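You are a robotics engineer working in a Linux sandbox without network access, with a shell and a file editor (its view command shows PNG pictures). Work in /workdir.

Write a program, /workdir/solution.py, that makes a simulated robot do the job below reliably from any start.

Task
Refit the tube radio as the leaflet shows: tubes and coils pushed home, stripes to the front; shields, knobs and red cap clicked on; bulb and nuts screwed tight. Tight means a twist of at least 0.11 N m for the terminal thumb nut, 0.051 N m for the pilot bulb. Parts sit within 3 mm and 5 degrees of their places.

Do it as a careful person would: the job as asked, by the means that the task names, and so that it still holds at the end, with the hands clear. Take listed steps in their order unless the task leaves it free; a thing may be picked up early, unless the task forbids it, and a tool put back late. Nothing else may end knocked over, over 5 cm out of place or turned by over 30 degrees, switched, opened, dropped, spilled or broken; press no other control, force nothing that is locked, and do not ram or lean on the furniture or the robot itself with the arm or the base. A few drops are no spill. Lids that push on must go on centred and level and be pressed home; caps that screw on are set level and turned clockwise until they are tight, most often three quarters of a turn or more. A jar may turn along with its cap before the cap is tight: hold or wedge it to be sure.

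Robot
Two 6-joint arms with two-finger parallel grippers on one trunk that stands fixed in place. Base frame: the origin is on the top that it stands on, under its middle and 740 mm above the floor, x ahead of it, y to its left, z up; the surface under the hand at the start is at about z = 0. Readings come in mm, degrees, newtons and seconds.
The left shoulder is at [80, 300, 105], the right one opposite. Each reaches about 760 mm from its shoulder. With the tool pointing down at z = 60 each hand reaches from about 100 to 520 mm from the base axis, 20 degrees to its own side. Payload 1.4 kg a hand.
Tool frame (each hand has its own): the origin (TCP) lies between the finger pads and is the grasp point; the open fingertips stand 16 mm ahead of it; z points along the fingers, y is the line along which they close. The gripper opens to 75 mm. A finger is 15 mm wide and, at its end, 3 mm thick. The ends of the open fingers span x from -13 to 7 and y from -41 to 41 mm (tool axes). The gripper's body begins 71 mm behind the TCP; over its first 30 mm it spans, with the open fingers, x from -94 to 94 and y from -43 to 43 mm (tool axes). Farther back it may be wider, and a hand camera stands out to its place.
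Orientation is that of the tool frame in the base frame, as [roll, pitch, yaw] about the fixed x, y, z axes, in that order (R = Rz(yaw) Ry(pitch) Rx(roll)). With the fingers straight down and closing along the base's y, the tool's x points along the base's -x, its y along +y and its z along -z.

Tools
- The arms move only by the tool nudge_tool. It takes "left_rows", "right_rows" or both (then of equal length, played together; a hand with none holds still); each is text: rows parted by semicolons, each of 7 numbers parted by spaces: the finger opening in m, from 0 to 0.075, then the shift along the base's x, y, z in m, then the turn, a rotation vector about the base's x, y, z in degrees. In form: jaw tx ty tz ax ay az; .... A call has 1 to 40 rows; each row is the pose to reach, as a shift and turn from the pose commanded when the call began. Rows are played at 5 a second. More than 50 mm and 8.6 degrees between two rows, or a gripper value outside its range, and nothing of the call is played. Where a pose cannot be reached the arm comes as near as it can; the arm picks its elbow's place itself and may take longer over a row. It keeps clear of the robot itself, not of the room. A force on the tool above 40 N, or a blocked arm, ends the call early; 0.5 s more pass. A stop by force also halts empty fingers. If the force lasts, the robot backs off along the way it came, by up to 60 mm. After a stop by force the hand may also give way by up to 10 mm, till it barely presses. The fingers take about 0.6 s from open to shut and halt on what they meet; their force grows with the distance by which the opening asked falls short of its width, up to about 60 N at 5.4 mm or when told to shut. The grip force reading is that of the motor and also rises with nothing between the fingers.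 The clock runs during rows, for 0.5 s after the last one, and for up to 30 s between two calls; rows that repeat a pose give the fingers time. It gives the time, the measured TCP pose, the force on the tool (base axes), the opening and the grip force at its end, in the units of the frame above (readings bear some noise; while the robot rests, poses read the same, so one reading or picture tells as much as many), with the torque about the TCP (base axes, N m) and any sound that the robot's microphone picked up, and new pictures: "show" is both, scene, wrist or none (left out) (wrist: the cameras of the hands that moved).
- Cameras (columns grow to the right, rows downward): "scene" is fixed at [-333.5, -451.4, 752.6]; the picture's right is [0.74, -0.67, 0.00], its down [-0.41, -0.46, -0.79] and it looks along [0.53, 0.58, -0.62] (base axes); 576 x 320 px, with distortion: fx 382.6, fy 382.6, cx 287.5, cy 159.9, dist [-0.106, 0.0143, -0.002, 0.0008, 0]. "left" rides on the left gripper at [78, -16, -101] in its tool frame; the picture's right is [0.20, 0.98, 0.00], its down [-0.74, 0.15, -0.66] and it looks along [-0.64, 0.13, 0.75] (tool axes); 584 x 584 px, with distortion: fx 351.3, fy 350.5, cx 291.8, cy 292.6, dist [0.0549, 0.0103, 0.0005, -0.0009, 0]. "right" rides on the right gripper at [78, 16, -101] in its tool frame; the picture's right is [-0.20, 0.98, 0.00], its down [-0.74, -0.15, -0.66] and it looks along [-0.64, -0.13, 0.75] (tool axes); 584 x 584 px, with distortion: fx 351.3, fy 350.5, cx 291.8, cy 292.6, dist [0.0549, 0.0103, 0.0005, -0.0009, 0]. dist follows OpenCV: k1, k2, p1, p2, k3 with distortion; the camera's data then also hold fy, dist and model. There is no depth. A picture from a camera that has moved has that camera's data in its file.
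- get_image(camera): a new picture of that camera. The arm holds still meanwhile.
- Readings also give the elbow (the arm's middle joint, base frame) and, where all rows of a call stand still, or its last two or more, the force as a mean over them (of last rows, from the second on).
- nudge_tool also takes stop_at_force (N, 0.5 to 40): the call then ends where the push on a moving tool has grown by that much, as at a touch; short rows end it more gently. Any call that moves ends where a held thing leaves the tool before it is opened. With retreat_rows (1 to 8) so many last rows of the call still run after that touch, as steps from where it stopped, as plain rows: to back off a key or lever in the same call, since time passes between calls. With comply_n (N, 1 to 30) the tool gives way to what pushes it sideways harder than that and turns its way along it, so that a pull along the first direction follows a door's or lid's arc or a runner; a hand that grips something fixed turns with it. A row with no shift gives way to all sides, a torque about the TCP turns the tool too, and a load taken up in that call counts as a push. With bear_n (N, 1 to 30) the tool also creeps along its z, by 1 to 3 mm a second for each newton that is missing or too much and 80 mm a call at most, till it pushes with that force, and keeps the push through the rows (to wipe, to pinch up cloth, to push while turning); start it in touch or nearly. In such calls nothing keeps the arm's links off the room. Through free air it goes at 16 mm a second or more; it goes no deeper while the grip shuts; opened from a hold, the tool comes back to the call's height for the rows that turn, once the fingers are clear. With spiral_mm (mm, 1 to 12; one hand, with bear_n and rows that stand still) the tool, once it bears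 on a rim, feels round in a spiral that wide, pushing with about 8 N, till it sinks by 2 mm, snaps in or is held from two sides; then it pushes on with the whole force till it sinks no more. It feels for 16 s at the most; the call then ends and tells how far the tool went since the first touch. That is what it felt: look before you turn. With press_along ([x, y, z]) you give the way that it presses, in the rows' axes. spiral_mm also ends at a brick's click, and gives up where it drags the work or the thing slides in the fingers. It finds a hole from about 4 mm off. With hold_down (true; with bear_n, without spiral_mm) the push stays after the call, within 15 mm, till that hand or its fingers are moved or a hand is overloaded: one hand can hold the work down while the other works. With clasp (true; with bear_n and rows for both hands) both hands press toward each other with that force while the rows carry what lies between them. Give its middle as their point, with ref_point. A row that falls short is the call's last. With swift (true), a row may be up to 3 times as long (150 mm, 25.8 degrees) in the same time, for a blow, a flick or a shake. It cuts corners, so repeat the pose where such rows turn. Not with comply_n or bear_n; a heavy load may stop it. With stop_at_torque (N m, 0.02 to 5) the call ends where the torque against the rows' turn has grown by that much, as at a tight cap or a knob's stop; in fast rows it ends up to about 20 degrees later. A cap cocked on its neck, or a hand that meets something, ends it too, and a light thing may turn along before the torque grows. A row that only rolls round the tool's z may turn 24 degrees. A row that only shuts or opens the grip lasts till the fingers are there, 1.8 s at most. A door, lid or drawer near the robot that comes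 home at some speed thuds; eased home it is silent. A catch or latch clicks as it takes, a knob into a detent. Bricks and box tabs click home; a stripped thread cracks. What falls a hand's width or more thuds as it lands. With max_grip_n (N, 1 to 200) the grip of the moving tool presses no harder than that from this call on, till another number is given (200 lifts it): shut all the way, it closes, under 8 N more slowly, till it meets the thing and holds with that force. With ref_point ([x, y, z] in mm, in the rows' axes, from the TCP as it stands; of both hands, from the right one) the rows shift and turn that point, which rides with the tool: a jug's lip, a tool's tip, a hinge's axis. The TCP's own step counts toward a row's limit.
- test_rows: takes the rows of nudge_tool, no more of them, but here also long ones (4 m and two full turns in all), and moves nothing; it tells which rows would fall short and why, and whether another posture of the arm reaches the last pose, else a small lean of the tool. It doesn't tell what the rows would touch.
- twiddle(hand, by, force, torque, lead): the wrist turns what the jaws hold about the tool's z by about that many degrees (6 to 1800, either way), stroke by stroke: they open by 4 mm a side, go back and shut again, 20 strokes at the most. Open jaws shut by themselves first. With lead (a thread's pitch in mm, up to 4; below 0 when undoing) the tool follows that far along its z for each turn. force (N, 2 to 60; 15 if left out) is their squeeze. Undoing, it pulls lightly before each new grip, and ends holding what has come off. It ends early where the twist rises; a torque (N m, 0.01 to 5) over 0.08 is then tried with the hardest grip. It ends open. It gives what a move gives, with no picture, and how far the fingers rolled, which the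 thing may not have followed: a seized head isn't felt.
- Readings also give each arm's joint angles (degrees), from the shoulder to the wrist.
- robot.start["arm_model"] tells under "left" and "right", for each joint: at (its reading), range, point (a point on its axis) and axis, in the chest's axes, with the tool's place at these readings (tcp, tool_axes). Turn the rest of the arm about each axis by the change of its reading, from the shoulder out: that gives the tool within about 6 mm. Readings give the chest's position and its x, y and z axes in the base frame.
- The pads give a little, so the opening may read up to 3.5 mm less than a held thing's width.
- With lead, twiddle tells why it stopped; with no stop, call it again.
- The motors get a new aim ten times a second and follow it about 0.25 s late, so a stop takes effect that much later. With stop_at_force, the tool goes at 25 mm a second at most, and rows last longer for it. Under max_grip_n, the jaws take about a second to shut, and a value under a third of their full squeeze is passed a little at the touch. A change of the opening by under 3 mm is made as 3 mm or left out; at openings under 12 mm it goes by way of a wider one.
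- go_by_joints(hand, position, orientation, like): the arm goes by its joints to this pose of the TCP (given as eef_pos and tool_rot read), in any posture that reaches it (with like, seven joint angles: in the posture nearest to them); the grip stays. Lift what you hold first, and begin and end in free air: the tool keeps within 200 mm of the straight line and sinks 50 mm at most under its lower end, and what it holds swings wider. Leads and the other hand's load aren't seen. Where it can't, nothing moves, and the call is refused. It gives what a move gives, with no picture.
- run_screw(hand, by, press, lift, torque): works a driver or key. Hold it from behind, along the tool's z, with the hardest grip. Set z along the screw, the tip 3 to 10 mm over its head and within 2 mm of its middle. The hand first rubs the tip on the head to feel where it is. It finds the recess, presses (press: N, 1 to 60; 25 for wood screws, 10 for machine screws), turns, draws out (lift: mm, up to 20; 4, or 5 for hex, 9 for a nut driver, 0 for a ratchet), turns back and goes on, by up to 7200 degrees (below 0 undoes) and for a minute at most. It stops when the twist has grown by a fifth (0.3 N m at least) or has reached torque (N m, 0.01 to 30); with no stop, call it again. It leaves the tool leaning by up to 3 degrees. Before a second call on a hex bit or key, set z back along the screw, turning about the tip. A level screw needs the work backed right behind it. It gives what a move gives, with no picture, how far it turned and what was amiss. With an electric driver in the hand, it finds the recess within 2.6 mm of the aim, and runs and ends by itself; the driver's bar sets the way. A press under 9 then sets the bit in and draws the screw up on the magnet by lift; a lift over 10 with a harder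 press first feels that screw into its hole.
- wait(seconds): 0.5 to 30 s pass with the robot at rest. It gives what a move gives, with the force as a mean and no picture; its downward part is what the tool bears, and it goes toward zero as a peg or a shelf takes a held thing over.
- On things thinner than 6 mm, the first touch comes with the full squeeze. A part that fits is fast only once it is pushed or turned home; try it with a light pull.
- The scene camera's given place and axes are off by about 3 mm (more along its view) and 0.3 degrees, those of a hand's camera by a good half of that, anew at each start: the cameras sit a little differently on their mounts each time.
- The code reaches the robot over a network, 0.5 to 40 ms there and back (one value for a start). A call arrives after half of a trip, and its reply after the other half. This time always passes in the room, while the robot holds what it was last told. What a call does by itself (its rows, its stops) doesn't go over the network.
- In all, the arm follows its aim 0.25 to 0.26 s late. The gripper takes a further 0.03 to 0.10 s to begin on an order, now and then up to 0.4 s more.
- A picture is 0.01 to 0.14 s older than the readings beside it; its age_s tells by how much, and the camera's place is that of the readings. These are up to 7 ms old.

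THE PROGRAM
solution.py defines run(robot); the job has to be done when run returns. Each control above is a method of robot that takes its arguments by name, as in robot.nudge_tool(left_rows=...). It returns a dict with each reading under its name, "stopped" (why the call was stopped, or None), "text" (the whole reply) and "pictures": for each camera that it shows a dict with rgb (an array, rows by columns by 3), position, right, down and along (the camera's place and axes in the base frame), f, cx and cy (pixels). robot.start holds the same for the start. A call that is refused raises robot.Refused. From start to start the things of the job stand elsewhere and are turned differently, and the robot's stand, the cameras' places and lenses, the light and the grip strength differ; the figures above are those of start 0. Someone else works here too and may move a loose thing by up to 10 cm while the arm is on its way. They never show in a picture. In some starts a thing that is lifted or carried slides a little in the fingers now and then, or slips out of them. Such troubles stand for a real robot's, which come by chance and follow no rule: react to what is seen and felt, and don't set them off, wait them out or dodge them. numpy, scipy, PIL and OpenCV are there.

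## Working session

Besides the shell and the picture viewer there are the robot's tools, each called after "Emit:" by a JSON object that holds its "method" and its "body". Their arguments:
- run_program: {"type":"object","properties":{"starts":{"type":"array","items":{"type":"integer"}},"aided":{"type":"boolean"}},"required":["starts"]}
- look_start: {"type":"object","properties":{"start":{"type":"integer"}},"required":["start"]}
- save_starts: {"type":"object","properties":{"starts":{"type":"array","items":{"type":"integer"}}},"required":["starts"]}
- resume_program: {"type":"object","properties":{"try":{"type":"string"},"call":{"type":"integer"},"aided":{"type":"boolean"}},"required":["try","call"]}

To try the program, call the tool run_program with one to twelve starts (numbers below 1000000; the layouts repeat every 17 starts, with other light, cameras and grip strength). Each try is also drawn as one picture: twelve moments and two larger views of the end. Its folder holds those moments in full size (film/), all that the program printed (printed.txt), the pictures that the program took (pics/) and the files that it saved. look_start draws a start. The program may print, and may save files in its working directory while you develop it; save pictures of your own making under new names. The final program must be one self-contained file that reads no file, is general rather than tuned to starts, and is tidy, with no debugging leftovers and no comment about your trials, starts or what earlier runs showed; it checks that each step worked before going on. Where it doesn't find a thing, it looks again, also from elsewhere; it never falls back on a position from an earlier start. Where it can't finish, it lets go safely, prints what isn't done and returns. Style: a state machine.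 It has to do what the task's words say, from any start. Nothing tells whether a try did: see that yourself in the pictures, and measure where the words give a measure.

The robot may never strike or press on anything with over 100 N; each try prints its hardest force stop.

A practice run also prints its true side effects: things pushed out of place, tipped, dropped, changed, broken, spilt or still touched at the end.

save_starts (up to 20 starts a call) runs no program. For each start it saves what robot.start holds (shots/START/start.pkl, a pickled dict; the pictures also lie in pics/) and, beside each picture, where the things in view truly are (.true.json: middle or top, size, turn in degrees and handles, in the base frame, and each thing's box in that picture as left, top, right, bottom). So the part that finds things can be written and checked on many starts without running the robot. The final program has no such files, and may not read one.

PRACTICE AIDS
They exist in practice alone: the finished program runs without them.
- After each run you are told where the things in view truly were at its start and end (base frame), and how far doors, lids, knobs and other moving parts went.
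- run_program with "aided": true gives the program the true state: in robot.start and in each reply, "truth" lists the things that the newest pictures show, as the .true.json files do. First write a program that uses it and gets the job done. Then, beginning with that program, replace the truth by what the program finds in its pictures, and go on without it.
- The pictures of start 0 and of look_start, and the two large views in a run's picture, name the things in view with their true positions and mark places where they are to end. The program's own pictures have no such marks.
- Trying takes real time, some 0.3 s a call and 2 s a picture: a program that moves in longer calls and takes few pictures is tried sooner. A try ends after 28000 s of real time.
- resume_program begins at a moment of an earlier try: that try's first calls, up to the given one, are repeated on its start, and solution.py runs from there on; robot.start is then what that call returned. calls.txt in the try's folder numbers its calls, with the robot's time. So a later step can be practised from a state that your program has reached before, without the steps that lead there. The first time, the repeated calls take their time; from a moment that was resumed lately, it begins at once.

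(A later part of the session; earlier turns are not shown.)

```bash
cd /workdir; cat src/25_contours.py src/30_things.py src/35_room.py
```

```text
# ---------------------------------------------------------------------------------- contours
# A contour is a tuple of arrays: points, tangents, outward directions, and the colour classes
# on their inner and outer side.

TABLE_GREEN = np.array([100.0, 135.0, 110.0])
# Ranges of hue, saturation and brightness once the table has its usual green. They may overlap.
COLOURS = {'table': ((105, 168), (0.14, 0.5), (25, 230)),
           'red': ((-18, 14), (0.5, 1), (50, 999)),
           'yellow': ((38, 60), (0.55, 1), (60, 999)),
           'blue': ((205, 240), (0.35, 1), (35, 999)),
           'brown': ((-15, 32), (0.2, 0.8), (15, 150)),
           'white': ((-60, 300), (0, 0.2), (140, 999)),
           'dark': ((-60, 300), (0, 0.4), (0, 75)),
           'grey': ((-60, 300), (0, 0.16), (45, 200)),
           'brass': ((28, 75), (0.4, 1), (25, 999)),
           'wood': ((22, 46), (0.3, 0.72), (50, 999)),
           'wound': ((5, 45), (0.35, 1), (30, 999)),
           'metal': ((-60, 300), (0, 0.17), (45, 999)),
           'milky': ((-60, 150), (0, 0.2), (80, 999)),
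           'glass': ((-60, 300), (0, 0.22), (25, 999))}
BIT = {name: 1 << i for i, name in enumerate([*COLOURS, 'any'])}


def circle(radius, height, inner, outer, count, centre=(0, 0)):
    angles = np.arange(count) * 360 / count
    return (ring(radius, height, angles) + (*centre, 0), ring(1, 0, angles + 90), ring(1, 0, angles),
            np.full(count, BIT[inner]), np.full(count, BIT[outer]))


def stroke(start, end, outward, inner, outer, count):
    along = np.subtract(end, start)
    return (start + np.outer((np.arange(count) + 1) / (count + 1), along), np.tile(along, (count, 1)),
            np.tile(outward, (count, 1)), np.full(count, BIT[inner]), np.full(count, BIT[outer]))


def joined(contours):
    return tuple(np.concatenate(column) for column in zip(*contours))


def only(contour, keep):
    return tuple(column[keep] for column in contour)
# ------------------------------------------------------------------------------------- parts
# A part's frame has z along its axis, the origin in the foot of its body and the stripe at -x.
# The chassis' frame has its origin in the middle of the top plate and its front at -x.

@dataclass(eq=False)
class Kind:
    name: str
    outline: tuple       # (radius, height, colour up to the next corner), from the foot up
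    grips: tuple         # (height on the part, how far that point is ahead of the TCP)
    seat: float          # height of its foot over the plate when it is home
    entry: float         # ... when it first meets its socket
    clear: float         # ... when it passes over all that it encloses
    stripe: tuple = ()   # (colour, width, from height, to height)
    pins: float = 0.0
    post: float = 0.0    # radius of what stands on the plate to take it
    twist: float = 0.0   # N m that count as tight

    def __post_init__(self):
        self.corners = np.array([corner[:2] for corner in self.outline], float)
        self.colours = np.array([BIT[corner[2]] for corner in self.outline[:-1]])
        self.sides = np.diff(self.corners, axis=0)
        self.normals = unit(self.sides)[:, ::-1] * (1, -1)
        self.radius, self.height = self.corners.max(0)
        section = np.zeros((int(self.height * 10) + 40, int(self.radius * 10) + 40), np.uint8)
        cv2.fillPoly(section, [np.int32(self.corners * 10 + (0, 20))], 1)
        self.section = cv2.erode(section, np.ones((7, 7)))

    def showing(self, points, eye):
        """Which points the part itself does not hide."""
        steps = np.geomspace(1, self.height + self.radius, 22)[:, None, None]
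        rays = points + unit(eye - points) * steps
        rows = np.clip(rays[..., 2] * 10 + 20, 0, self.section.shape[0] - 1).astype(int)
        columns = np.minimum(length(rays[..., :2]) * 10, self.section.shape[1] - 1).astype(int)
        return ~self.section[rows, columns].any(0)

    def stations(self, spacing):
        """Points spread evenly along the outline, with the side that each lies on."""
        ends = np.r_[0, np.cumsum(length(self.sides))]
        at = np.interp(np.arange(spacing / 2, ends[-1], spacing), ends, np.arange(len(ends)))
        side = at.astype(int)
        return self.corners[side] + self.sides[side] * (at % 1)[:, None], side

    def contour(self, eye, spacing=1.5):
        """The silhouette as seen from the eye, and the edges within it."""
        at, side = self.stations(spacing)
        normal = self.normals[side]
        cosine = np.sum(normal * (at - (0, eye[2])), 1) / (normal[:, 0] * length(eye[:2]) + 1e-9)
        at, side, normal, cosine = only((at, side, normal, cosine), np.abs(cosine) < 0.9)
        silhouette = []
        for angle in heading(eye) + np.outer((-1, 1), np.degrees(np.arccos(cosine))):
            silhouette.append((ring(*at.T, angle), ring(*self.sides[side].T, angle),
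                               ring(*normal.T, angle), self.colours[side], side * 0 + BIT['any']))
        counts = (2 * np.pi * self.corners[1:-1, 0] / spacing).astype(int)
        below = np.repeat(np.arange(len(counts)), counts)
        above = below + 1
        angle = np.concatenate([np.arange(count) * 360 / count for count in counts])
        points, tangents = ring(*self.corners[above].T, angle), ring(1, 0, angle + 90)
        lower, upper = ring(*self.normals[below].T, angle), ring(*self.normals[above].T, angle)
        slants = [np.sum(normal * unit(eye - points), 1) for normal in (lower, upper)]
        colours = self.colours[below], self.colours[above]
        rims = (points, tangents, lower + upper, np.where(slants[0] > 0, *colours), below * 0 + BIT['any'])
        silhouette.append(only(rims, slants[0] * slants[1] < 0))
        plain = (colours[0] != colours[1]) | (np.sum(lower * upper, 1) < 0.5)
        inner = only((points, tangents, ring(*self.sides[above].T, angle), *colours),
                     plain & (np.minimum(*slants) > 0.15))
        return [only(edges, self.showing(edges[0], eye)) for edges in (joined(silhouette), inner)]

    def surface(self, eye):
        """Points that show from the eye, their colours and their shares of the picture."""
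        at, side = (np.repeat(column, 12, 0) for column in self.stations(self.radius / 5 + self.height / 30))
        angle = np.arange(len(side)) * 31.0
        points = ring(*at.T, angle)
        shares = np.sum(ring(*self.normals[side].T, angle) * unit(eye - points), 1) * at[:, 0]
        points, colours, shares = only((points, self.colours[side], shares), shares > 0)
        points, colours, shares = only((points, colours, shares), self.showing(points, eye))
        return points, colours, shares / shares.sum()


def coil(colour):
    outline = ((0, 0, colour), (16, 0, colour), (16, 14, 'wound'), (16.4, 15, 'wound'),
               (16.4, 51, colour), (18, 51, colour), (18, 56, colour), (13, 56, colour),
               (13, 52, colour), (0, 52, colour))
    return Kind(colour + ' coil', outline, ((48, 0),), 0, 14, 14, ('white', 4, 1, 11), 14)


def knob(name, colour, skirt, top, inlay):
    outline = ((0, 14, 'dark'), (3.3, 14, 'dark'), (3.3, 0, colour), (skirt, 0, colour),
               (skirt, 3, colour), (skirt - 1, 4, colour), (top, 19.5, colour),
               (inlay, 19.5, 'brass'), (0, 19.5, 'brass'))
    return Kind(name, outline, ((10, 9),), 3, 16, 16, post=5)


def tube(name, colour, stripe, base, glass, grips):
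    outline = ((0, 0, colour), (base[0], 0, colour), (*base, 'glass'),
               *((r, z, 'glass') for r, z in glass))
    return Kind(name, outline, grips, 0, 14, 14, (stripe, 4, 1, base[1] - 4), 14)


NUT = Kind('thumb nut', ((3, 0, 'brass'), (7, 0, 'brass'), (7, 4, 'brass'), (10.7, 4, 'brass'),
                         (10.7, 14, 'brass'), (3, 14, 'brass'), (3, 0, 'brass')),
           ((9, 10),), 6, 19, 19, post=7, twist=0.11)
BULB = Kind('pilot bulb', ((0, 0, 'brass'), (2.5, 0, 'brass'), (4.3, 1.5, 'brass'), (4.3, 10, 'brass'),
                           (6, 10, 'brass'), (6, 12, 'milky'), (7.5, 14, 'milky'),
                           (7.5, 25, 'milky'), (6, 28, 'milky'), (3.5, 30, 'milky'), (0, 30, 'milky')),
            ((20, 9),), 2, 12, 12, post=10.5, twist=0.051)
CAP = Kind('red cap', ((0, 36, 'red'), (11, 30, 'red'), (11, 12, 'metal'), (11, 0, 'metal'), (13.5, 0, 'metal'),
                       (13.5, 12, 'red'), (13, 30, 'red'), (10, 36, 'red'), (5, 39, 'red'), (0, 39, 'red')),
           ((22, 6),), 0, 12, 33)
SMALL_KNOB = knob('small knob', 'brown', 12.5, 10, 6)
LARGE_KNOB = knob('large knob', 'dark', 18.5, 16, 9.5)
RED_COIL, YELLOW_COIL, BLUE_COIL = COILS = coil('red'), coil('yellow'), coil('blue')
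SLIM_TUBE = tube('slim tube', 'dark', 'white', (14, 24),
                 ((13, 25), (13.5, 60), (11, 68), (5, 74), (0, 74)), ((54, 0),))
POWER_TUBE = tube('power tube', 'brown', 'white', (16, 26),
                  ((15, 27), (20, 58), (18, 68), (13, 80), (12.5, 88), (8, 97), (0, 97)), ((62, 0),))
RECTIFIER = tube('rectifier tube', 'white', 'red', (16, 26),
                 ((15, 27), (22, 62), (23, 74), (20, 87), (13, 96), (4, 100), (0, 100)), ((76, 0),))
SHIELD = Kind('tube shield', ((6, 80, 'metal'), (18.5, 76, 'metal'), (18.5, 0, 'metal'), (20, 0, 'metal'), (20, 76, 'metal'),
                              (16.5, 82, 'metal'), (6, 82, 'metal'), (6, 80, 'metal')),
              ((62, 2),), 0, 7, 75, post=18)

PLATE_HEIGHT = 50.0
# The leaflet's steps 2 to 9, with each part's place on the plate.
STEPS = ((NUT, (-70, 152)), (NUT, (-70, 102)), (BULB, (-70, -148)), (CAP, (-70, -148)),
         (LARGE_KNOB, (-70, -24)), (SMALL_KNOB, (-70, 42)), (SMALL_KNOB, (-70, -88)),
         (BLUE_COIL, (-4, -140)), (YELLOW_COIL, (-4, 0)), (RED_COIL, (-4, 140)),
         (SLIM_TUBE, (-4, -70)), (SLIM_TUBE, (-4, 70)), (SHIELD, (-4, 70)), (SHIELD, (-4, -70)),
         (RECTIFIER, (64, -25)), (POWER_TUBE, (64, 55)), (POWER_TUBE, (64, 130)))
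# --------------------------------------------------------------------------------- obstacles

ROOMY = 25.0  # a clearance beyond which nothing is gained


class Block:
    """A box between two corners of a frame, its upright edges rounded."""

    def __init__(self, frame, low, high, rounding=0.0):
        self.frame = frame @ pose(np.add(low, high) / 2)
        self.half, self.rounding = np.subtract(high, low) / 2, rounding
        self.span = np.abs(self.frame[:3, :3]) @ self.half

    def distance(self, points):
        def corner(a, b):
            return np.hypot(np.maximum(a, 0), np.maximum(b, 0)) + np.minimum(np.maximum(a, b), 0)
        local = np.abs((points - self.frame[:3, 3]) @ self.frame[:3, :3]) - self.half
        x, y, z = np.moveaxis(local, -1, 0)
        return corner(corner(x + self.rounding, y + self.rounding) - self.rounding, z)


def column(frame, radius, low, high):
    return Block(frame, (-radius, -radius, low), (radius, radius, high), radius)


def clearance(spheres, blocks, enough=ROOMY):
    """The least gap to the blocks for each set of spheres (..., spheres, x y z radius)."""
    flat = spheres.reshape(-1, 4)
    gaps = np.full(len(flat), enough)
    low, high = (flat[:, :3].T - flat[:, 3] - enough).copy(), (flat[:, :3].T + flat[:, 3] + enough).copy()
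    lowest, highest = low.min(1, initial=np.inf), high.max(1, initial=-np.inf)
    for block in blocks:
        first, last = block.frame[:3, 3] - block.span, block.frame[:3, 3] + block.span
        if (lowest < last).all() and (highest > first).all():
            near = np.flatnonzero(((low < last[:, None]) & (high > first[:, None])).all(0))
            gaps[near] = np.minimum(gaps[near], block.distance(flat[near, :3]) - flat[near, 3])
    return gaps.reshape(spheres.shape[:-1]).min(-1)


def moved_spheres(frames, spheres):
    spheres = np.asarray(spheres, float)
    centres = spheres[:, :3] @ np.swapaxes(frames[..., :3, :3], -1, -2) + frames[..., None, :3, 3]
    return np.concatenate([centres, np.broadcast_to(spheres[:, 3:], centres.shape[:-1] + (1,))], -1)


def finger_section(depth):
    """Back edge, front edge and thickness of a finger at some z of the tool."""
    return np.interp(depth, [-52, -38, -22, 15.5], [-92, -60, -40, -7]), 7.0, 6.9 - depth / 4


@lru_cache(None)
def hand_spheres(hand, jaw):
    spheres = []
    for depth in (13.8, 9, 3, -4, -13, -24, -37, -53):
        back, front, thick = finger_section(depth)
        count = 2 + int((front - back - thick) / max(14, 1.1 * thick))
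        spheres += [(x, side * (jaw + thick) / 2, depth, thick / 2) for side in (-1, 1)
                    for x in np.linspace(back + thick / 2, front - thick / 2 + 0.5, count)]
    spheres += [(x, y, -80, 17) for x in (-82, -56, -30, -4) for y in (-30, 0, 30)]
    spheres += [(-44, 0, z, 35) for z in (-110, -145, -180)] + [(-82, 0, -104, 19)]
    camera = np.array([83, -17.5 if hand == 'left' else 17.5, -107, 18])
    spheres += [camera, *np.linspace((-15, 0, -122, 13), camera * [1, 1, 1, 0.6], 5)[1:4]]
    return np.array(spheres, float)


LINK_SPHERES = {1: [(0, 0, z, 38) for z in (120, 170, 215, 264)],
                2: [(x, 0, 58, 38) for x in (55, 105, 155, 200, 245)],
                3: [(48, 0, -28, 36), (68, 0, -74, 38)]}


def stand_blocks():
    """The camera mast and the feet of the arms."""
    blocks = [column(pose(), 50, 0, 75), column(pose((-10, 0, 0)), 35, 0, 900)]
    for shoulder in SHOULDER.values():
        foot = pose(shoulder * [1, 1, 0])
        blocks += [column(foot, 50, 0, 140), Block(foot, (-38, -102, 0), (38, 102, 12))]
    return blocks


def chassis_blocks(frame):
    blocks = [Block(frame, (-107, -180, -PLATE_HEIGHT), (103, 180, 0)),
              Block(frame, (38, -163, 0), (94, -87, 57))]
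    for kind, place in STEPS:
        if kind.post:
            blocks.append(column(frame @ pose((*place, 0)), kind.post, 0, kind.entry))
    return blocks
```

```bash
cd /workdir; cat src/40_vision.py src/42_plate.py
```

```text
# ---------------------------------------------------------------------------------- pictures

def camera_pose(data):
    axes = np.array([data['right'], data['down'], data['along']], float).T
    return pose(data['position'], Rotation.from_matrix(axes).as_matrix())


def white_balance(pictures):
    """Gains that give the table its usual green in one camera's pictures."""
    pixels = np.concatenate([rgb[::4, ::4].reshape(-1, 3) for rgb in pictures]).astype(float)
    red, green, blue = pixels.T
    table = (green ** 2 > 1.3 * red * blue) & (green > np.maximum(red, blue)) & (green > 50)
    return TABLE_GREEN / np.median(pixels[table], 0) if table.sum() > 200 else np.ones(3)


class View:
    """A picture of a hand camera, with the colour classes of all that the hand leaves free."""

    def __init__(self, data, model, joints, width, gains):
        self.model, self.joints, self.width = model, joints, width
        self.focus, self.centre = np.array([data['f'], data['fy']]), np.array([data['cx'], data['cy']])
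        self.distortion, self.rgb = data['dist'], data['rgb']
        self.place()
        self.classify(gains)

    def place(self):
        self.camera = self.model.tool(self.joints) @ self.model.mount()
        self.eye = self.camera[:3, 3]

    def classify(self, gains):
        smooth = cv2.GaussianBlur(self.rgb.astype(np.float32), (0, 0), 0.7) * np.float32(gains)
        hsv = cv2.cvtColor(smooth, cv2.COLOR_RGB2HSV)
        hsv[..., 0] = (hsv[..., 0] + 60) % 360 - 60
        self.classes = np.full(hsv.shape[:2], BIT['any'], np.uint16)
        for name, ranges in COLOURS.items():
            self.classes[cv2.inRange(hsv, *np.array(ranges, float).T.copy()) > 0] |= BIT[name]
        hulls = [list(itertools.product((-95, 10), (-70, 70), (-90, -58)))]
        for side in (-1, 1):
            hulls.append([(x, side * (self.width / 2 + y), depth) for depth in (16, -22, -38, -52, -68)
                          for x in finger_section(depth)[:2] for y in (0, finger_section(depth)[2])])
        for hull in hulls:
            seen = placed(inverse(self.model.mount()), hull)
            corners = cv2.convexHull(np.int32(seen[:, :2] / seen[:, 2:] * self.focus + self.centre))
            cv2.fillConvexPoly(self.classes, corners, 0)
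            cv2.polylines(self.classes, [corners], True, 0, 5)

    def project(self, points):
        seen = (points - self.eye) @ self.camera[:3, :3]
        flat = np.clip(seen[..., :2] / np.maximum(seen[..., 2:], 1e-3), -2, 2)
        square = np.sum(flat ** 2, -1, keepdims=True)
        k1, k2, p1, p2 = self.distortion[:4]
        scale = 1 + square * (k1 + k2 * square) + 2 * flat @ [[p2], [p1]]
        return (flat * scale + square * (p2, p1)) * self.focus + self.centre

    def classes_at(self, pixels):
        """Zero where a pixel is outside the picture or shows the hand."""
        column, row = np.moveaxis(np.rint(pixels).astype(int), -1, 0)
        rows, columns = self.classes.shape
        inside = (row >= 0) & (row < rows) & (column >= 0) & (column < columns)
        return self.classes[row * inside, column * inside] * inside

    def edges(self, frame, contour, reach):
        """Seek the edge across each contour point, up to reach pixels away.

        Gives how each point moves with a twist of the frame, how far off its edge is, and how
        sure that edge is.
        """
        points, tangents, outward, inner, outer = contour
        points = placed(frame, points)
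        pixels = self.project(points)
        slope = np.stack([self.project(points + step) - pixels for step in np.eye(3) / 100], -1) * 100
        normal = unit(turned(slope @ frame[:3, :3], tangents))[:, ::-1] * (1, -1)
        normal *= np.sign(np.sum(normal * turned(slope @ frame[:3, :3], outward), -1))[:, None]
        offsets = np.arange(-reach - 2.5, reach + 2.6, 0.5)
        across = np.float32(pixels[:, None] + offsets[:, None] * normal[:, None])
        colours = cv2.remap(self.rgb, across, None, cv2.INTER_CUBIC).astype(float)
        classes = self.classes_at(across)
        step = length(colours[:, 7:-3] + colours[:, 6:-4] - colours[:, 4:-6] - colours[:, 3:-7])
        before, after = classes[:, :-10], classes[:, 10:]
        fits = (before & inner[:, None] > 0) * 0.7 + 0.3
        fits *= ((after & outer[:, None] > 0) & (after & inner[:, None] == 0)) * 0.5 + 0.5
        peaks = (step >= np.roll(step, 1, 1)) & (step >= np.roll(step, -1, 1))
        peaks[:, [0, -1]] = False
        sure = peaks * fits * step / (step + 30) * (before > 0) * (after > 0)
        best = np.argmax(sure * (1 - 0.3 * np.abs(offsets[5:-5]) / reach), 1)
        low, top, high = (step[np.arange(len(best)), (best + i) % step.shape[1]] for i in (-1, 0, 1))
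        miss = offsets[best + 5] + 0.25 * (high - low) / np.maximum(2 * top - high - low, 1e-3)
        shift = np.einsum('ni,nij->nj', normal, slope)
        change = np.c_[shift, np.radians(np.cross(points - frame[:3, 3], shift))]
        seen = (classes[:, len(offsets) // 2 - 5] > 0) & (classes[:, len(offsets) // 2 + 5] > 0)
        return change[seen], miss[seen], sure[np.arange(len(best)), best][seen]


def in_sight(points, eyes, blocks):
    """Whether no block stands between points and eyes."""
    shares = np.linspace(0.14, 0.9, 24)[:, None] ** 2
    rays = points[..., None, :] + (eyes - points)[..., None, :] * shares
    return clearance(np.insert(rays, 3, 0, -1), blocks, 0.1) > 0


@dataclass
class Match:
    frame: np.ndarray
    covariance: np.ndarray
    found: float  # contour points that have their edge
    share: float  # ... as a share of those in view


def match_edges(views, contour_of, frame, spread, reaches, noise=1.0, start=None):
    """Move a frame till its contour lies on the edges of the pictures.

    The columns of spread are the twists by which the frame may be off, one deviation each.
    """
    state = np.zeros(spread.shape[1])
    if start is not None:
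        state = np.linalg.lstsq(spread, twist_between(frame, start), rcond=None)[0]
    for reach in reaches:
        now = twisted(frame, spread @ state)
        contours = [(view, contour_of(now, view)) for view in views]
        edges = [view.edges(now, contour, reach) for view, contour in contours if len(contour[0])]
        if not edges:
            return Match(frame, spread @ spread.T, 0, 0)
        change, miss, sure = (np.concatenate(column) for column in zip(*edges))
        change, step = change @ spread, np.zeros_like(state)
        for scale in np.geomspace(reach, max(0.9, reach / 4), 5):
            weight = sure / (1 + ((miss - change @ step) / scale) ** 2) ** 2 / noise ** 2
            normal = change.T * weight @ change + np.eye(len(state))
            step = np.linalg.solve(normal, change.T @ (weight * miss) - state)
        state = state + step
    found = np.sum(np.minimum(1, 2.5 * sure) * (np.abs(miss - change @ step) < 1.2))
    return Match(twisted(frame, spread @ state), spread @ np.linalg.solve(normal, spread.T),
                 found, found / max(len(miss), 1))


def agreement(view, points, colours):
    """For each point: 1 if it shows one of its colours, -1 if another, 0 if it is not seen."""
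    classes = view.classes_at(view.project(points))
    return (classes & colours > 0) * 2.0 - (classes > 0)


def search(score, frame, spread, rounds=4, count=600):
    """The best of many random frames round the given one, closing in round by round."""
    random = np.random.default_rng(0)
    best = np.zeros(spread.shape[1])
    for scale in 1.3 * 0.55 ** np.arange(rounds):
        states = best + scale * random.normal(size=(count, len(best))) * (np.arange(count) > 0)[:, None]
        twists = states @ spread.T
        frames = pose(frame[:3, 3] + twists[:, :3], from_rotvec(twists[:, 3:]) @ frame[:3, :3])
        scores = score(frames) - 0.002 * np.sum(states ** 2, 1)
        best = states[np.argmax(scores)]
    return twisted(frame, spread @ best)
# ------------------------------------------------------------------ the print on the chassis

DISCS = (('red', -4, 140), ('dark', -4, 70), ('yellow', -4, 0), ('dark', -4, -70),
         ('blue', -4, -140), ('brown', 64, 130), ('brown', 64, 55), ('white', 64, -25))


@lru_cache(None)
def plate_contour():
    contours = []
    for colour, x, y in DISCS:
        if colour != 'dark':
            contours.append(circle(21.3, 0, colour, 'grey', 60, (x, y)))
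        arrow = np.array([(x - 22.2, y, 0), (x - 28.2, y + 3.5, 0), (x - 28.2, y - 3.5, 0)])
        contours += [stroke(a, b, a + b - 2 * arrow.mean(0), 'white', 'grey', 3)
                     for a, b in zip(arrow, np.roll(arrow, 1, 0))]
    return joined(contours)


def plate_score(views, frames):
    """How well the coloured discs are where these frames of the chassis would have them."""
    spots = np.concatenate([ring(13, 0, np.arange(0, 360, 90)) + (x, y, 0) for _, x, y in DISCS])
    colours = np.repeat([BIT[colour] for colour, _, _ in DISCS], 4)
    points = spots @ np.swapaxes(frames[:, :3, :3], 1, 2) + frames[:, None, :3, 3]
    return sum(np.maximum(agreement(view, points, colours), -0.3).mean(1) for view in views)


def find_chassis(views):
    x, y, yaw = np.mgrid[180:520:12, -500:500:12, -24:25:8].reshape(3, -1)
    frames = pose(np.c_[x, y, np.full(len(x), PLATE_HEIGHT)], rot(2, yaw))
    scores = np.max([plate_score([view], frames) for view in views], 0) - np.abs(yaw) / 100
    return frames[np.argmax(scores)] if scores.max() > 0.25 else None


def learn_from_plate(view, chassis, blocks):
    """Improve an arm's calibration by one picture of the plate; False if too little shows."""
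    spread = np.linalg.cholesky(view.model.doubt(view.joints))
    plate = inverse(view.camera) @ chassis
    contour = plate_contour()
    points, tangents, outward, *colours = only(
        contour, in_sight(placed(chassis, contour[0]), view.eye, blocks))
    contour = (placed(plate, points), tangents @ plate[:3, :3].T, outward @ plate[:3, :3].T, *colours)
    start, reaches = None, (5, 3, 2)
    if length(length(spread) * [1, 1, 1, 4, 4, 4]) > 2.5:
        start = search(lambda frames: plate_score([view], frames @ plate), view.camera, spread, 5, 1500)
        reaches = (20, 12, 8) + reaches
    match = match_edges([view], lambda *_: contour, view.camera, spread * 3, reaches, start=start)
    if match.found < 60 or match.share < 0.6:
        return False
    view.model.learn(view.joints, view.camera @ inverse(match.frame) @ view.camera, match.covariance)
    view.place()
    return True
```

```bash
cd /workdir; cat src/60_arm.py dev/ex10.py dev/build.py
```

```text
# -------------------------------------------------------------------------------------- arms

class Trouble(Exception):
    """A step did not work out."""


def eased(count):
    """Shares of a move, row by row, for a move of so many rows at full speed."""
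    speeds = np.r_[0.35, 0.7, np.ones(max(0, int(np.ceil(count - 2.3)))), 0.75, 0.4, 0.1]
    speeds = speeds if count > 1 else np.array([0.6, 0.4])
    return np.cumsum(speeds) / speeds.sum()


class Arm:
    """Moves one hand in true coordinates and keeps track of the pose that was commanded."""
    BACKLASH = 0.11
    RAISED = np.array([-20.0, -4, -8, 0])  # shoulder, elbow, wrist and lean, clear of the table
    DETOURS = ((0, 0), (-7, 0), (0, -10), (-15, 0), (-5, -20), (-28, 3), (-12, -32))

    def __init__(self, robot, hand):
        self.robot, self.hand = robot, hand
        self.side = np.sign(SHOULDER[hand][1])
        self.swing = 0.0
        self.note(robot.start)
        self.aim, self.jaw = self.read_pose, min(self.width, 75.0)
        camera = camera_pose(robot.start['pictures'][hand])
        self.model = Calibration(hand, inverse(self.read_pose) @ camera)
        self.trim = np.zeros(3)
        self.load = np.zeros((0, 4))

    def note(self, reply):
        def reading(name):
            return np.array(reply[f'{self.hand}_{name}'])
        self.reply = reply
        axes = Rotation.from_euler('xyz', reading('tool_rot'), degrees=True).as_matrix()
        self.read_pose = pose(reading('eef_pos'), axes)
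        self.force, self.torque = reading('ft_force'), reading('ft_torque')
        self.width = float(reading('width'))
        self.joints = backward(self.hand, self.read_pose)
        self.joints[0] += np.clip(self.swing - self.joints[0], -self.BACKLASH, self.BACKLASH)
        self.swing = self.joints[0]

    @property
    def tool(self):
        return self.model.tool(self.joints)

    # What the arm would touch.

    def spheres(self, joints, jaw, load):
        tool, links = self.model.links(joints)
        hand = moved_spheres(tool, np.r_[hand_spheres(self.hand, round(jaw)), load])
        limbs = [moved_spheres(links[i], spheres) for i, spheres in LINK_SPHERES.items()]
        return hand, np.concatenate(limbs, -2), links[1]

    def room(self, joints, blocks, jaw, load=np.zeros((0, 4))):
        """Clearance from the blocks and the arm's own upper link, and height over the table."""
        hand, limbs, upper = self.spheres(joints, jaw, load)
        local = (hand[..., :3] - upper[..., None, :3, 3]) @ upper[..., :3, :3]
        local[..., 2] -= np.clip(local[..., 2], 0, LINKS[1, 2])
        own = (length(local) - hand[..., 3]).min(-1) - 40
        spheres = np.concatenate([hand, limbs], -2)
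        return np.minimum(clearance(spheres, blocks), own), (spheres[..., 2] - spheres[..., 3]).min(-1)

    def raised(self, joints):
        return np.r_[joints[0], self.RAISED, joints[5]]

    def route(self, goal, blocks):
        """The shortest of a few ways through the air to the goal, as joint waypoints."""
        start, jaw = self.joints, self.width if len(self.load) else max(self.jaw, self.width)

        def room(joints):
            return np.minimum(*self.room(joints, blocks, jaw, self.load))

        @lru_cache(None)
        def slack(a, b):
            path = np.linspace(a, b, 3 + int(np.max(np.abs(np.subtract(a, b)) / [2, 2, 2, 3, 3, 6])))
            tips = forward(self.hand, path)[:, :3, 3]
            needed = [gap - 2 + 0.1 * length(tips - tip) for gap, tip in ends]
            return np.min(room(path) - np.minimum(np.minimum(*needed), 16))

        def detours(joints):
            ways = [joints + (0, *change, 0, 0, 0) for change in self.DETOURS]
            ways += [(joints + self.raised(joints)) / 2, self.raised(joints)]
            return [ways[0]] + [np.clip(way, JOINT_LOW, JOINT_HIGH) for way in ways[1:]]

        def duration(way):
            return np.sum(np.max(np.abs(np.diff(way, axis=0)) * [1, 1.5, 1.5, 1, 1, 0.6], -1) ** 0.9)

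        ends = [(room(end), forward(self.hand, end)[:3, 3]) for end in (start, goal)]
        ways = [[start, a, b, goal] for a in detours(start) for b in detours(goal)]
        for way in sorted(ways, key=duration):
            legs = [(tuple(a), tuple(b)) for a, b in zip(way, way[1:]) if length(a - b) > 0]
            if all(slack(*leg) >= 0 for leg in legs[::2] + legs[1::2]):
                return [np.array(end) for _, end in legs]
        raise Trouble('there is no free way for the arm')

    # Moves.

    def send(self, aims, **options):
        """Play commanded poses; False if the robot stopped on the way."""
        for first in range(0, len(aims), 40):
            batch = np.array(aims[first:first + 40])
            rows = twist_between(self.aim, batch) / [1000, 1000, 1000, 1, 1, 1]
            text = ';'.join(' '.join(f'{v:.5f}' for v in (self.jaw / 1000, *row)) for row in rows)
            self.note(self.robot.nudge_tool(**{self.hand + '_rows': text}, **options))
            self.aim = self.read_pose if self.reply['stopped'] else batch[-1]
            if self.reply['stopped']:
                return False
        return True

    def play(self, aims, **options):
        if not self.send(aims, **options):
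            raise Trouble(self.reply['stopped'])

    def travel(self, goal, blocks):
        """Go through free air to these joint angles."""
        limits = (40, 8.4) if len(self.load) else (50, 13)
        aims, here = [], backward(self.hand, self.aim)
        for end in self.route(goal, blocks):
            path = np.linspace(here, end, 40)
            poses = forward(self.hand, path)
            steps = length(twist_between(poses[:-1], poses[1:]).reshape(-1, 2, 3))
            rows = np.r_[0, np.cumsum(np.max(steps / limits, -1) + 1e-9)]
            shares = np.interp(eased(rows[-1]), rows / rows[-1], np.linspace(0, 1, 40))
            aims += list(forward(self.hand, here + np.outer(shares, end - here)))
            here = end
        self.trim = np.zeros(3)
        self.play(aims, swift=not len(self.load))

    def aim_for(self, tool, force=(0, 0, 0), point=None):
        """The command under which the soft arm stands at this pose and exerts this force."""
        joints = self.model.joints(shifted(tool, self.trim))
        if not np.isfinite(joints).all():
            raise Trouble('the pose is out of reach')
        point = tool[:3, 3] if point is None else point
        return forward(self.hand, joints + joint_torques(self.hand, joints, force, point) / STIFFNESS)

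    def glide(self, tool, speed=60, force=(0, 0, 0), point=None, **options):
        """A straight move, at most speed mm a second."""
        twist = twist_between(self.aim, self.aim_for(tool, force, point))
        count = int(max(length(twist[:3]) * 5 / speed, length(twist[3:]) / 4)) + 2
        shares = np.sin(np.linspace(0, np.pi / 2, count + 1)[1:]) ** 2
        return self.send([twisted(self.aim, twist * share) for share in shares], **options)

    def settle(self, tool, point=(0, 0, 0), within=0.6, tries=5):
        """Work against the joints' friction till a point that rides on the hand is in place."""
        for attempt in range(tries + 1):
            miss = placed(tool, point) - placed(self.tool, point)
            if length(miss * [1, 1, 0.5]) < within or attempt == tries:
                return length(miss)
            self.trim = np.clip(self.trim + 0.6 * miss, -8, 8)
            self.glide(tool)

    def set_jaw(self, opening, **options):
        self.jaw = float(np.clip(opening, 0, 75))
        self.send([self.aim] * 2, **options)

    # Looking.

    def outlooks(self, target, distances, ray=(0, -0.28, 1)):
        """Joint angles that put the target on a ray of the camera, and the camera's places."""
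        pitch, lean, roll = np.mgrid[-66:11:11, -48:49:12, -108:109:18].reshape(3, -1)
        swing = rot(2, heading(target - SHOULDER[self.hand]))
        axes = swing @ rot(1, pitch) @ rot(0, lean) @ rot(2, roll) @ FINGERS_DOWN
        seen = placed(self.model.mount(), np.outer(distances, unit(np.array(ray, float))))
        tools = np.concatenate([pose(target - axes @ point, axes) for point in seen])
        joints = self.model.joints(tools)
        good = joint_room(joints) > 1
        return joints[good], (tools[good] @ self.model.mount())[:, :3, 3]
def run(robot):
    A = {h: Arm(robot, h) for h in SHOULDER}; rng = np.random.default_rng(0); TR = {}; D = []
    def shot(a, tag):
        a.play([a.aim], show='wrist'); r = a.reply; p = dict(r['pictures'][a.hand])
        for t in r.get('truth') or []: TR[t['name'], tuple(t['centre'])] = t
        p['png'] = cv2.imencode('.png', p.pop('rgb'))[1]
        D.append(dict(tag=tag, hand=a.hand, joints=a.joints.copy(), width=a.width, pic=p, truth=r.get('truth'), mount=a.model.given_mount))
        pr(tag, a.hand, r['clock'], a.joints, a.joints-backward(a.hand, a.aim))
    for t in robot.start['truth']: TR[t['name'], tuple(t['centre'])] = t
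    B = stand_blocks()
    def blocks(a):
        o = A['left' if a.hand == 'right' else 'right']; h, l, _ = o.spheres(o.joints, 75, o.load)
        return B+[column(pose(s[:3]), s[3], -s[3], s[3]) for s in l]+[Block(o.tool, (-95, -60, -215), (100, 60, 16))]
    try:
        for a in A.values():
            a.travel(a.joints+[0, -14, -4, 0, 0, 0], B); a.travel(a.raised([a.side*30, 0, 0, 0, 0, 0]), B)
        for a in A.values():
            for sw in (30, -15, -60):
                a.travel(np.array([a.side*sw, -22, 9, -7, 0, 0.]), blocks(a)); shot(a, 'sweep')
            a.travel(a.raised([a.side*45, 0, 0, 0, 0, 0]), blocks(a))
        c = [t for t in TR.values() if t['name'] == 'radio chassis'][0]['centre']; C = pose((c[0], c[1], 50))
        B += chassis_blocks(C)+[Block(C @ pose((190, 0, -50), rot(1, 20)), (0, -215, 0), (100, 215, 300))]
        B += [Block(pose(), (-200, -1100, 0), (900, c[1]-190, 125)), Block(pose(), (-200, c[1]+190, 0), (900, 1100, 125)), Block(pose(), (480, -1100, 0), (900, 1100, 180))]
        for a in A.values():
            J, E = (np.concatenate(x) for x in zip(*[a.outlooks(placed(C, (10, y, 0)), (190, 260)) for y in (-70, 0, 70)]))
            k = rng.permutation(len(J))[:1500]; J, E = J[k], E[k]
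            J = J[(E[:, 2] > 190) & (a.room(J, blocks(a), 75)[0] > 24) & (a.model.tool(J)[:, 2, 3] > 115)][:300]; pr(len(J))
            S = a.model.sensitivity(J)[1]; P = a.model.covariance.copy(); N = a.model.NOISE
            for i in range(12):
                G = S@P@S.swapaxes(1, 2)+N; k = np.argmax(np.linalg.slogdet(G)[1]-abs(J-a.joints).max(1)/150)
                P = P-P@S[k].T@np.linalg.solve(G[k], S[k]@P); a.travel(J[k], blocks(a)); shot(a, 'plate'); m = length(J-J[k]) > 25; J, S = J[m], S[m]
            for rad, bs in ((450, (-45, -17, 12, 40, 68)), (230, (90, 45, 0, -45, -85))):
                for b in bs:
                    t = SHOULDER[a.hand]*[1, 1, 0]+ring(rad, 0, b*a.side); J, E = a.outlooks(t, (290, 340))
                    cost = angle_between(unit(E-t), UP)+abs(J-a.joints).max(1)/8+1000*(a.room(J, blocks(a), 75)[0] < 20)
                    k = np.argmin(cost); pr(t, E[k], cost[k])
                    if cost[k] < 1000: a.travel(J[k], blocks(a)); shot(a, 'survey')
            a.travel(a.raised([a.side*45, 0, 0, 0, 0, 0]), blocks(a))
    finally:
        pickle.dump((D, list(TR.values())), open('data.pkl', 'wb'))
import glob,sys
src='\n\n'.join(open(f).read() for f in sorted(glob.glob('/workdir/src/*.py')))
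open('/workdir/dev/sol.py','w').write(src)
if len(sys.argv)>1:
    extra=[] if sys.argv[1]=='final' else sys.argv[1:]
    open('/workdir/solution.py','w').write(src+''.join('\n\n'+open('/workdir/dev/'+e+'.py').read() for e in extra))
```

```bash
cd /workdir; cat dev/mech.py dev/exlib.py dev/dat.py dev/t1.py dev/t5.py dev/lay.py dev/fake.py; ls shots runs pics | head -120
```

```text
import pickle
np.set_printoptions(precision=1, suppress=True, linewidth=170)
F = open('log.txt', 'w'); LOG = []
def pr(*a): print(*a, file=F, flush=True)
STD = ('left', 'right', 'chest', 'clock', 'text', 'truth', 'pictures')
def rep(A, tag, ref=None):
    T = A.tool
    pr(tag, A.reply['clock'], T[:3, 3] if ref is None else twist_between(ref, T), 'F', A.force, A.torque.tolist(), 'w', A.width, A.reply[A.hand+'_grip_force'], {k: v for k, v in A.reply.items() if not k.startswith(STD) and v} or '')
def pic(A): LOG.append((A.hand, None, A.reply, A.robot.get_image(camera=A.hand))); pr('pic', len(LOG)-1); pickle.dump(LOG, open('log.pkl', 'wb'))
def tl(p, yaw, tilt): return pose(p, rot(2, yaw) @ rot(1, -tilt) @ FINGERS_DOWN)
def go(A, T):
    a = A.model.joints(T); a0 = backward(A.hand, A.aim); n = 2
    if joint_room(a) < -2: pr('LIMIT', a)
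    while True:
        P = forward(A.hand, a0+(a-a0)*(np.sin(np.linspace(0, np.pi/2, n+1))**2)[:, None]); d = twist_between(P[:-1], P[1:])
        if length(d[:, :3]).max() < 48 and length(d[:, 3:]).max() < 8.4: break
        n += 1
    A.trim = np.zeros(3); A.send(list(P[1:]))
def arms(robot, s=1):
    out = []
    for h in SHOULDER:
        A = Arm(robot, h); A.model.given_mount, A.model.values, A.model.covariance = pickle.load(open('/workdir/dev/CAL.pkl', 'rb'))[s, h]; out.append(A)
    return out
def pick(A, T, jaw, up, lift=None):
    A.jaw = jaw; go(A, shifted(T, [0, 0, up])); pic(A); A.glide(T); A.settle(T); pic(A); G = A.tool; A.set_jaw(0); rep(A, 'grip', T); pic(A); A.glide(shifted(T, [0, 0, lift or up])); pic(A)
    return G
def press(A, T, above, forces):
    S = shifted(T, [0, 0, above]); A.glide(S, 40); A.settle(S); rep(A, 'over', T); pic(A)
    for f in forces:
        z = A.tool[2, 3]-T[2, 3]; A.glide(shifted(T, [0, 0, z]), 20, (0, 0, -f)); rep(A, f'press {f}', T)
    A.glide(A.tool); rep(A, 'relax', T); pic(A)
def leave(A, jaw, up):
    A.set_jaw(jaw); pic(A); A.glide(shifted(A.tool, [0, 0, up])); A.aim = A.read_pose; pic(A)
def tru(A, name):
    pic(A)
    for t in LOG[-1][3].get('truth', []) or []:
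        if name in t['name']: pr('   TRUE', t['name'], t['centre'], t['yaw'], t['tilt'], t['foot_top_z'], {k: v for k, v in t.items() if k not in ('name','centre','yaw','tilt','foot_top_z','size','box')} or '')
def lower(A, T, above, to, step=3):
    S = shifted(T, [0, 0, above]); A.glide(S, 40); A.settle(S); rep(A, 'over', T); pic(A)
    z = above
    while z > to:
        z = max(to, z-step); A.glide(shifted(T, [0, 0, z])); rep(A, f'down {z}', T)
        if A.tool[2, 3]-T[2, 3]-z > 3.5: break
def shove(A, T, forces):
    for f in forces:
        z = A.tool[2, 3]-T[2, 3]; A.glide(shifted(T, [0, 0, z]), 20, (0, 0, -f)); rep(A, f'press {f}', T)
    A.glide(A.tool); rep(A, 'relax', T)
def spun(T, a): return pose(T[:3, 3], rot(2, a) @ T[:3, :3])
def sweep(A, T, a0, a1, force=0, step=8, **o):
    n = int(abs(a1-a0)/step)+1
    return A.send([A.aim_for(spun(T, a), (0, 0, -force)) for a in np.linspace(a0, a1, n+1)[1:]], **o)
def screw(A, T, name, lo, hi, strokes, jaw, grip, a=0, part=40):
    for s in range(strokes):
        T = pose(np.r_[T[:2, 3], A.tool[2, 3]], T[:3, :3])
        while a > lo:
            b = max(lo, a-part); sweep(A, T, a, b, 3); a = b; rep(A, f'turn {a}', spun(T, a))
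            if A.torque[2] > 0.25: break
        tru(A, name)
        if A.torque[2] > 0.25 or s == strokes-1: break
        A.glide(spun(T, a)); A.set_jaw(jaw); sweep(A, T, a, hi); a = hi; A.settle(spun(T, a)); A.set_jaw(0, max_grip_n=grip); rep(A, 'regrip', spun(T, a))
import os, time, pickle, sys
np.set_printoptions(precision=1, suppress=True, linewidth=170)
class Ex:
    def __init__(s, robot):
        s.robot = robot; s.log = []; s.f = open('log.txt', 'w'); s.jaw = {h: 75 for h in SY}; s.r = robot.start
        s.cmd = {h: s.pose(h) for h in SY}
    def pr(s, *a): print(*a, file=s.f, flush=True)
    def pose(s, h): return np.array(s.r[h+'_eef_pos']), Rotation.from_euler('xyz', s.r[h+'_tool_rot'], degrees=True).as_matrix()
    def rows(s, h, poses, **kw):
        for k in range(0, len(poses), 40):
            p0, R0 = s.cmd[h]
            rows = [' '.join('%.5f' % v for v in [s.jaw[h]/1000, *(p-p0)/1000, *Rotation.from_matrix(R @ R0.T).as_rotvec(degrees=True)]) for p, R in poses[k:k+40]]
            s.r = s.robot.nudge_tool(**{h+'_rows': ';'.join(rows)}, **kw); s.cmd[h] = poses[k:k+40][-1]
    def go(s, h, a):
        a0 = ik(h, *s.cmd[h]); n = 1
        while True:
            P = [fk(h, a0+(a-a0)*t) for t in np.linspace(0, 1, n+1)]
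            if all(np.linalg.norm(x[0]-y[0]) < 45 and Rotation.from_matrix(x[1] @ y[1].T).magnitude() < .14 for x, y in zip(P, P[1:])): break
            n += 1
        s.rows(h, P[1:]+P[-1:])
    def to(s, h, p, R): s.go(h, ik(h, np.array(p, float), R))
    def lin(s, h, d, n=1, **kw):
        p, R = s.cmd[h]; s.rows(h, [(p+np.array(d)*(i+1)/n, R) for i in range(n)], **kw)
    def rep(s, h, tag):
        p, R = s.pose(h); c = s.cmd[h]
        s.pr(tag, s.r['clock'], 'p', p, 'e', p-c[0], Rotation.from_matrix(R @ c[1].T).as_rotvec(degrees=True), 'F', s.r[h+'_ft_force'], s.r[h+'_ft_torque'], s.r['stopped'] or '')
    def pic(s, h): s.log.append((h, ik(h, *s.cmd[h]), s.r, s.robot.get_image(camera=h)))
    def save(s): pickle.dump(s.log, open('log.pkl', 'wb'))
import pickle,glob,cv2,numpy as np
def load(run):
    D,T=pickle.load(open(glob.glob(f'/workdir/runs/{run}/data.pkl')[0],'rb'))
    for d in D: d['pic']['rgb']=cv2.imdecode(d['pic'].pop('png'),1)
    return D,T
def mont(ims,cols,sc=1,name='m'):
    ims=[cv2.resize(np.ascontiguousarray(i[...,::-1]),None,fx=sc,fy=sc,interpolation=cv2.INTER_AREA if sc<1 else cv2.INTER_CUBIC) for i in ims];H=max(i.shape[0] for i in ims);W=max(i.shape[1] for i in ims)
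    ims=[np.pad(i,((0,H-i.shape[0]+1),(0,W-i.shape[1]+1),(0,0))) for i in ims]
    while len(ims)%cols: ims.append(ims[0]*0)
    cv2.imwrite(f'/workdir/pics/{name}.png',np.vstack([np.hstack(ims[i:i+cols]) for i in range(0,len(ims),cols)]))
import sol,time,sys
from sol import *
from dat import *
np.set_printoptions(precision=2,suppress=True,linewidth=190)
def prep(run,verbose=False):
    D,T=load(run);M={};G={}
    for h in SHOULDER:
        d=[x for x in D if x['hand']==h];M[h]=Calibration(h,d[0]['mount']);G[h]=white_balance([x['pic']['rgb'] for x in d[:3]])
    V=[View(d['pic'],M[d['hand']],d['joints'],d['width'],G[d['hand']]) for d in D]
    for v,d in zip(V,D): v.tag=d['tag'];v.truth=d['truth']
    t=time.time();C=find_chassis(V[:6]);tc=[x['centre'] for x in T if x['name']=='radio chassis']
    if verbose: print(run,G,C[:3,3],heading(C[:3,0]),tc,round(time.time()-t,1))
    if not tc: return
    C=pose((tc[0][0]+2,tc[0][1],50));B=chassis_blocks(C)[1:];o=[]
    me=sol.match_edges
    def spy(*a,**k): m=me(*a,**k);o.append(f'{m.found:.0f}/{m.share:.2f}');return m
    sol.match_edges=spy
    for v in V:
        if v.tag=='plate': v.place();learn_from_plate(v,C,B)
    sol.match_edges=me
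    for v in V: v.place();v.classify(G[v.model.hand]);v.gains=G[v.model.hand]
    if verbose:
        print(' '.join(o))
        for h,m in M.items():
            r=np.array([twist_between(m.tool(j)@m.mount(),c) for j,c,w in m.sightings]);print(h,len(r),np.sqrt((r**2).mean(0)),m.values)
    return V,T,C
if __name__=='__main__':
    for s in (0,2,5,13): prep(f'013_start{s}',True)
from t1 import *
K={k.name:k for k,_ in STEPS};K['terminal thumb nut']=NUT;K['red bulb cap']=CAP
def eye(F,v): return placed(inverse(F),v.eye)
def cont(k): return lambda F,v:joined(k.contour(eye(F,v)))
def tframes(t):
    k=K[t['name']];c=np.array(t['centre'])
    if t['tilt']<45: return [pose((c[0],c[1],t['foot_top_z'][0]+k.pins),rot(2,t['yaw']+90))]
    return [pose((c[0],c[1],k.radius if not k.pins else 17),rot(2,t['yaw']+a)@rot(1,-90))@pose((0,0,-(k.height-k.pins)/2)) for a in ((90,270) if k.pins else (0,180))]
def seeing(V,k,F,far=420):
    P=placed(F,np.concatenate([ring(k.radius,z,np.arange(0,360,60)) for z in (0,k.height)]))
    return sorted([v for v in V if (v.classes_at(v.project(P))>0).all() and length(v.eye-F[:3,3])<far],key=lambda v:length(v.eye-F[:3,3]))
def crop(v,k,F,size=220,draw=True,c=None):
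    m=placed(F,(0,0,k.height/2));p=v.project(m);s=size/(np.hypot(k.radius*2,k.height)*1.25*351/((m-v.eye)@v.camera[:3,2]))
    A=np.array([[-s,0,size/2+s*p[0]],[0,-s,size/2+s*p[1]]]);im=cv2.warpAffine((255*(v.rgb/255)**.8).astype(np.uint8),A,(size,size),flags=cv2.INTER_CUBIC)
    if draw:
        for q in v.project(placed(F,(c or cont(k))(F,v)[0]))@A[:,:2].T+A[:,2]: cv2.circle(im,tuple(np.int32(q*16).tolist()),10,(0,255,255),-1,cv2.LINE_AA,4)
    return im
def start1(runs=('006','008')):
    import rect
    V=[];T={}
    for r in runs:
        L=pickle.load(open(f'/workdir/runs/{r}_start1/log.pkl','rb'))
        if r=='006':
            L=L[:30];G={h:white_balance([e[3]['pictures'][h]['rgb'] for e in L if e[0]==h]) for h in SHOULDER}
        for i,e in enumerate(L):
            h=e[0];m=rect.C[1,h]
            if len(m.values)==21: m.values=np.r_[m.values[:15],0,0,0,0,m.values[15:]];m.values[0]+=2
            v=View(e[3]['pictures'][h],m,backward(h,rect.rd(e[2],h)),e[2][h+'_width'],G[h]);v.tag=(r,i);v.gains=G[h];V.append(v)
    import lay
    T=lay.things(1)+[dict(name='large knob',centre=[422,15,10],yaw=0,tilt=0,foot_top_z=[0]),dict(name='small knob',centre=[282,-182,10],yaw=0,tilt=0,foot_top_z=[0])]
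    return V,T
def fitted(V,T,far=420):
    for t in T:
        if t['name'] not in K: continue
        k=K[t['name']];best=None
        for F in tframes(t):
            vs=seeing(V,k,F,far)[:4]
            if not vs: continue
            m=match_edges(vs,cont(k),F,np.diag([1.5,1.5,1,.5,.5,2]),(6,4,2,2))
            if best is None or m.found>best[0].found: best=m,vs,F
        if best: yield k,*best
if __name__=='__main__':
    V,T=start1(('006',));ims=[];seen=set()
    for k,m,vs,F in sorted(fitted(V,T,330),key=lambda x:length(x[2][0].eye-x[3][:3,3])):
        if k in seen: continue
        seen.add(k);print(k.name,twist_between(F,m.frame),round(m.share,2))
        for v in (vs*2)[:2]: ims.append(crop(v,k,match_edges([v],cont(k),m.frame,np.diag([.5,.5,.5,.1,.1,.1]),(3,2)).frame,300))
    mont(ims,6)
import json,numpy as np,cv2,sys
def things(s):
    o={}
    for c in ('scene','left','right'):
        for t in json.load(open(f'/workdir/shots/{s}/pics/000_{c}.true.json'))['things']: o[t['name'],tuple(t['centre'])]=t
    return list(o.values())
if __name__=='__main__':
    ims=[];S=.235;names=set()
    for s in range(17):
        im=np.full((215,460,3),255,np.uint8);f=lambda p:np.int32(np.c_[230-p[:,1]*S,200-p[:,0]*S])
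        for y in (-300,0,300): cv2.circle(im,tuple(f(np.array([[60*(y!=0),y]]))[0].tolist()),9,0,1)
        T=things(s)
        for t in T:
            n=t['name'];names.add(n);a,b,c=t['size'];y=np.radians(t['yaw'])
            if t['tilt']>60: a=c
            P=np.array([[1,1],[1,-1],[-1,-1],[-1,1]])*[a/2,b/2]@np.array([[np.cos(y),np.sin(y)],[-np.sin(y),np.cos(y)]])+t['centre'][:2]
            col={'tube shield':(150,150,150),'pilot bulb':(255,0,255),'red bulb cap':(0,0,255),'terminal thumb nut':(0,180,220)}.get(n,(255,0,0) if 'coil' in n and 'hol' not in n else (0,120,0) if 'knob' in n else None)
            cv2.fillPoly(im,[f(P)],col) if col else cv2.polylines(im,[f(P)],True,0)
        cv2.putText(im,f'{s} ({len(T)})',(3,14),0,.5,(0,0,255));cv2.rectangle(im,(0,0),(459,214),(200,200,200));ims.append(im)
    ims+=[ims[0]*0]*3;cv2.imwrite('/workdir/pics/m.png',np.vstack([np.hstack(ims[i:i+4]) for i in range(0,20,4)]));print(names)
import pickle,sys,runpy,time,os,numpy as np
from scipy.spatial.transform import Rotation as Ro
sys.path.insert(0,'/workdir/dev');import lay
class Fake:
    class Refused(Exception): pass
    def __init__(s,n):
        s.start=pickle.load(open(f'/workdir/shots/{n}/start.pkl','rb'));s.start['truth']=lay.things(n);s.r=dict(s.start);s.r['stopped']=None
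    def nudge_tool(s,**k):
        r=s.r=dict(s.r)
        for h in ('left','right'):
            if h+'_rows' in k:
                a=np.array([[float(v) for v in x.split()] for x in k[h+'_rows'].split(';')]);m=3 if k.get('swift') else 1
                b=np.r_[a[:1]*0,a];R=Ro.from_rotvec(b[:,4:],degrees=True)
                assert len(a)<=40 and np.linalg.norm(np.diff(b[:,1:4],axis=0),axis=1).max()<.05*m and np.degrees((R[1:]*R[:-1].inv()).magnitude().max())<8.6*m
                r[h+'_eef_pos']=np.array(r[h+'_eef_pos'])+a[-1,1:4]*1000;r[h+'_tool_rot']=(R[-1]*Ro.from_euler('xyz',r[h+'_tool_rot'],degrees=True)).as_euler('xyz',degrees=True);r[h+'_width']=a[-1,0]*1000;r['clock']+=.5+.2*len(a)
        return r
if __name__=='__main__':
    os.makedirs('/tmp/f',exist_ok=True);os.chdir('/tmp/f');t=time.time();runpy.run_path('/workdir/solution.py')['run'](Fake(int(sys.argv[1])));print('cpu',time.time()-t)
pics:
all0.png
all1.png
m.png
m2.png

runs:
002_start1
003_start1
004_start1
004_start10
005_start1
006_start1
007_start2
007_start26
007_start46
008_start1
009_start1
010_start1
011_start1
012_start5
013_start0
013_start11
013_start13
013_start15
013_start2
013_start3
013_start5
013_start6
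013_start8

shots:
0
1
10
11
12
13
14
15
16
2
3
4
5
6
7
8
9
```

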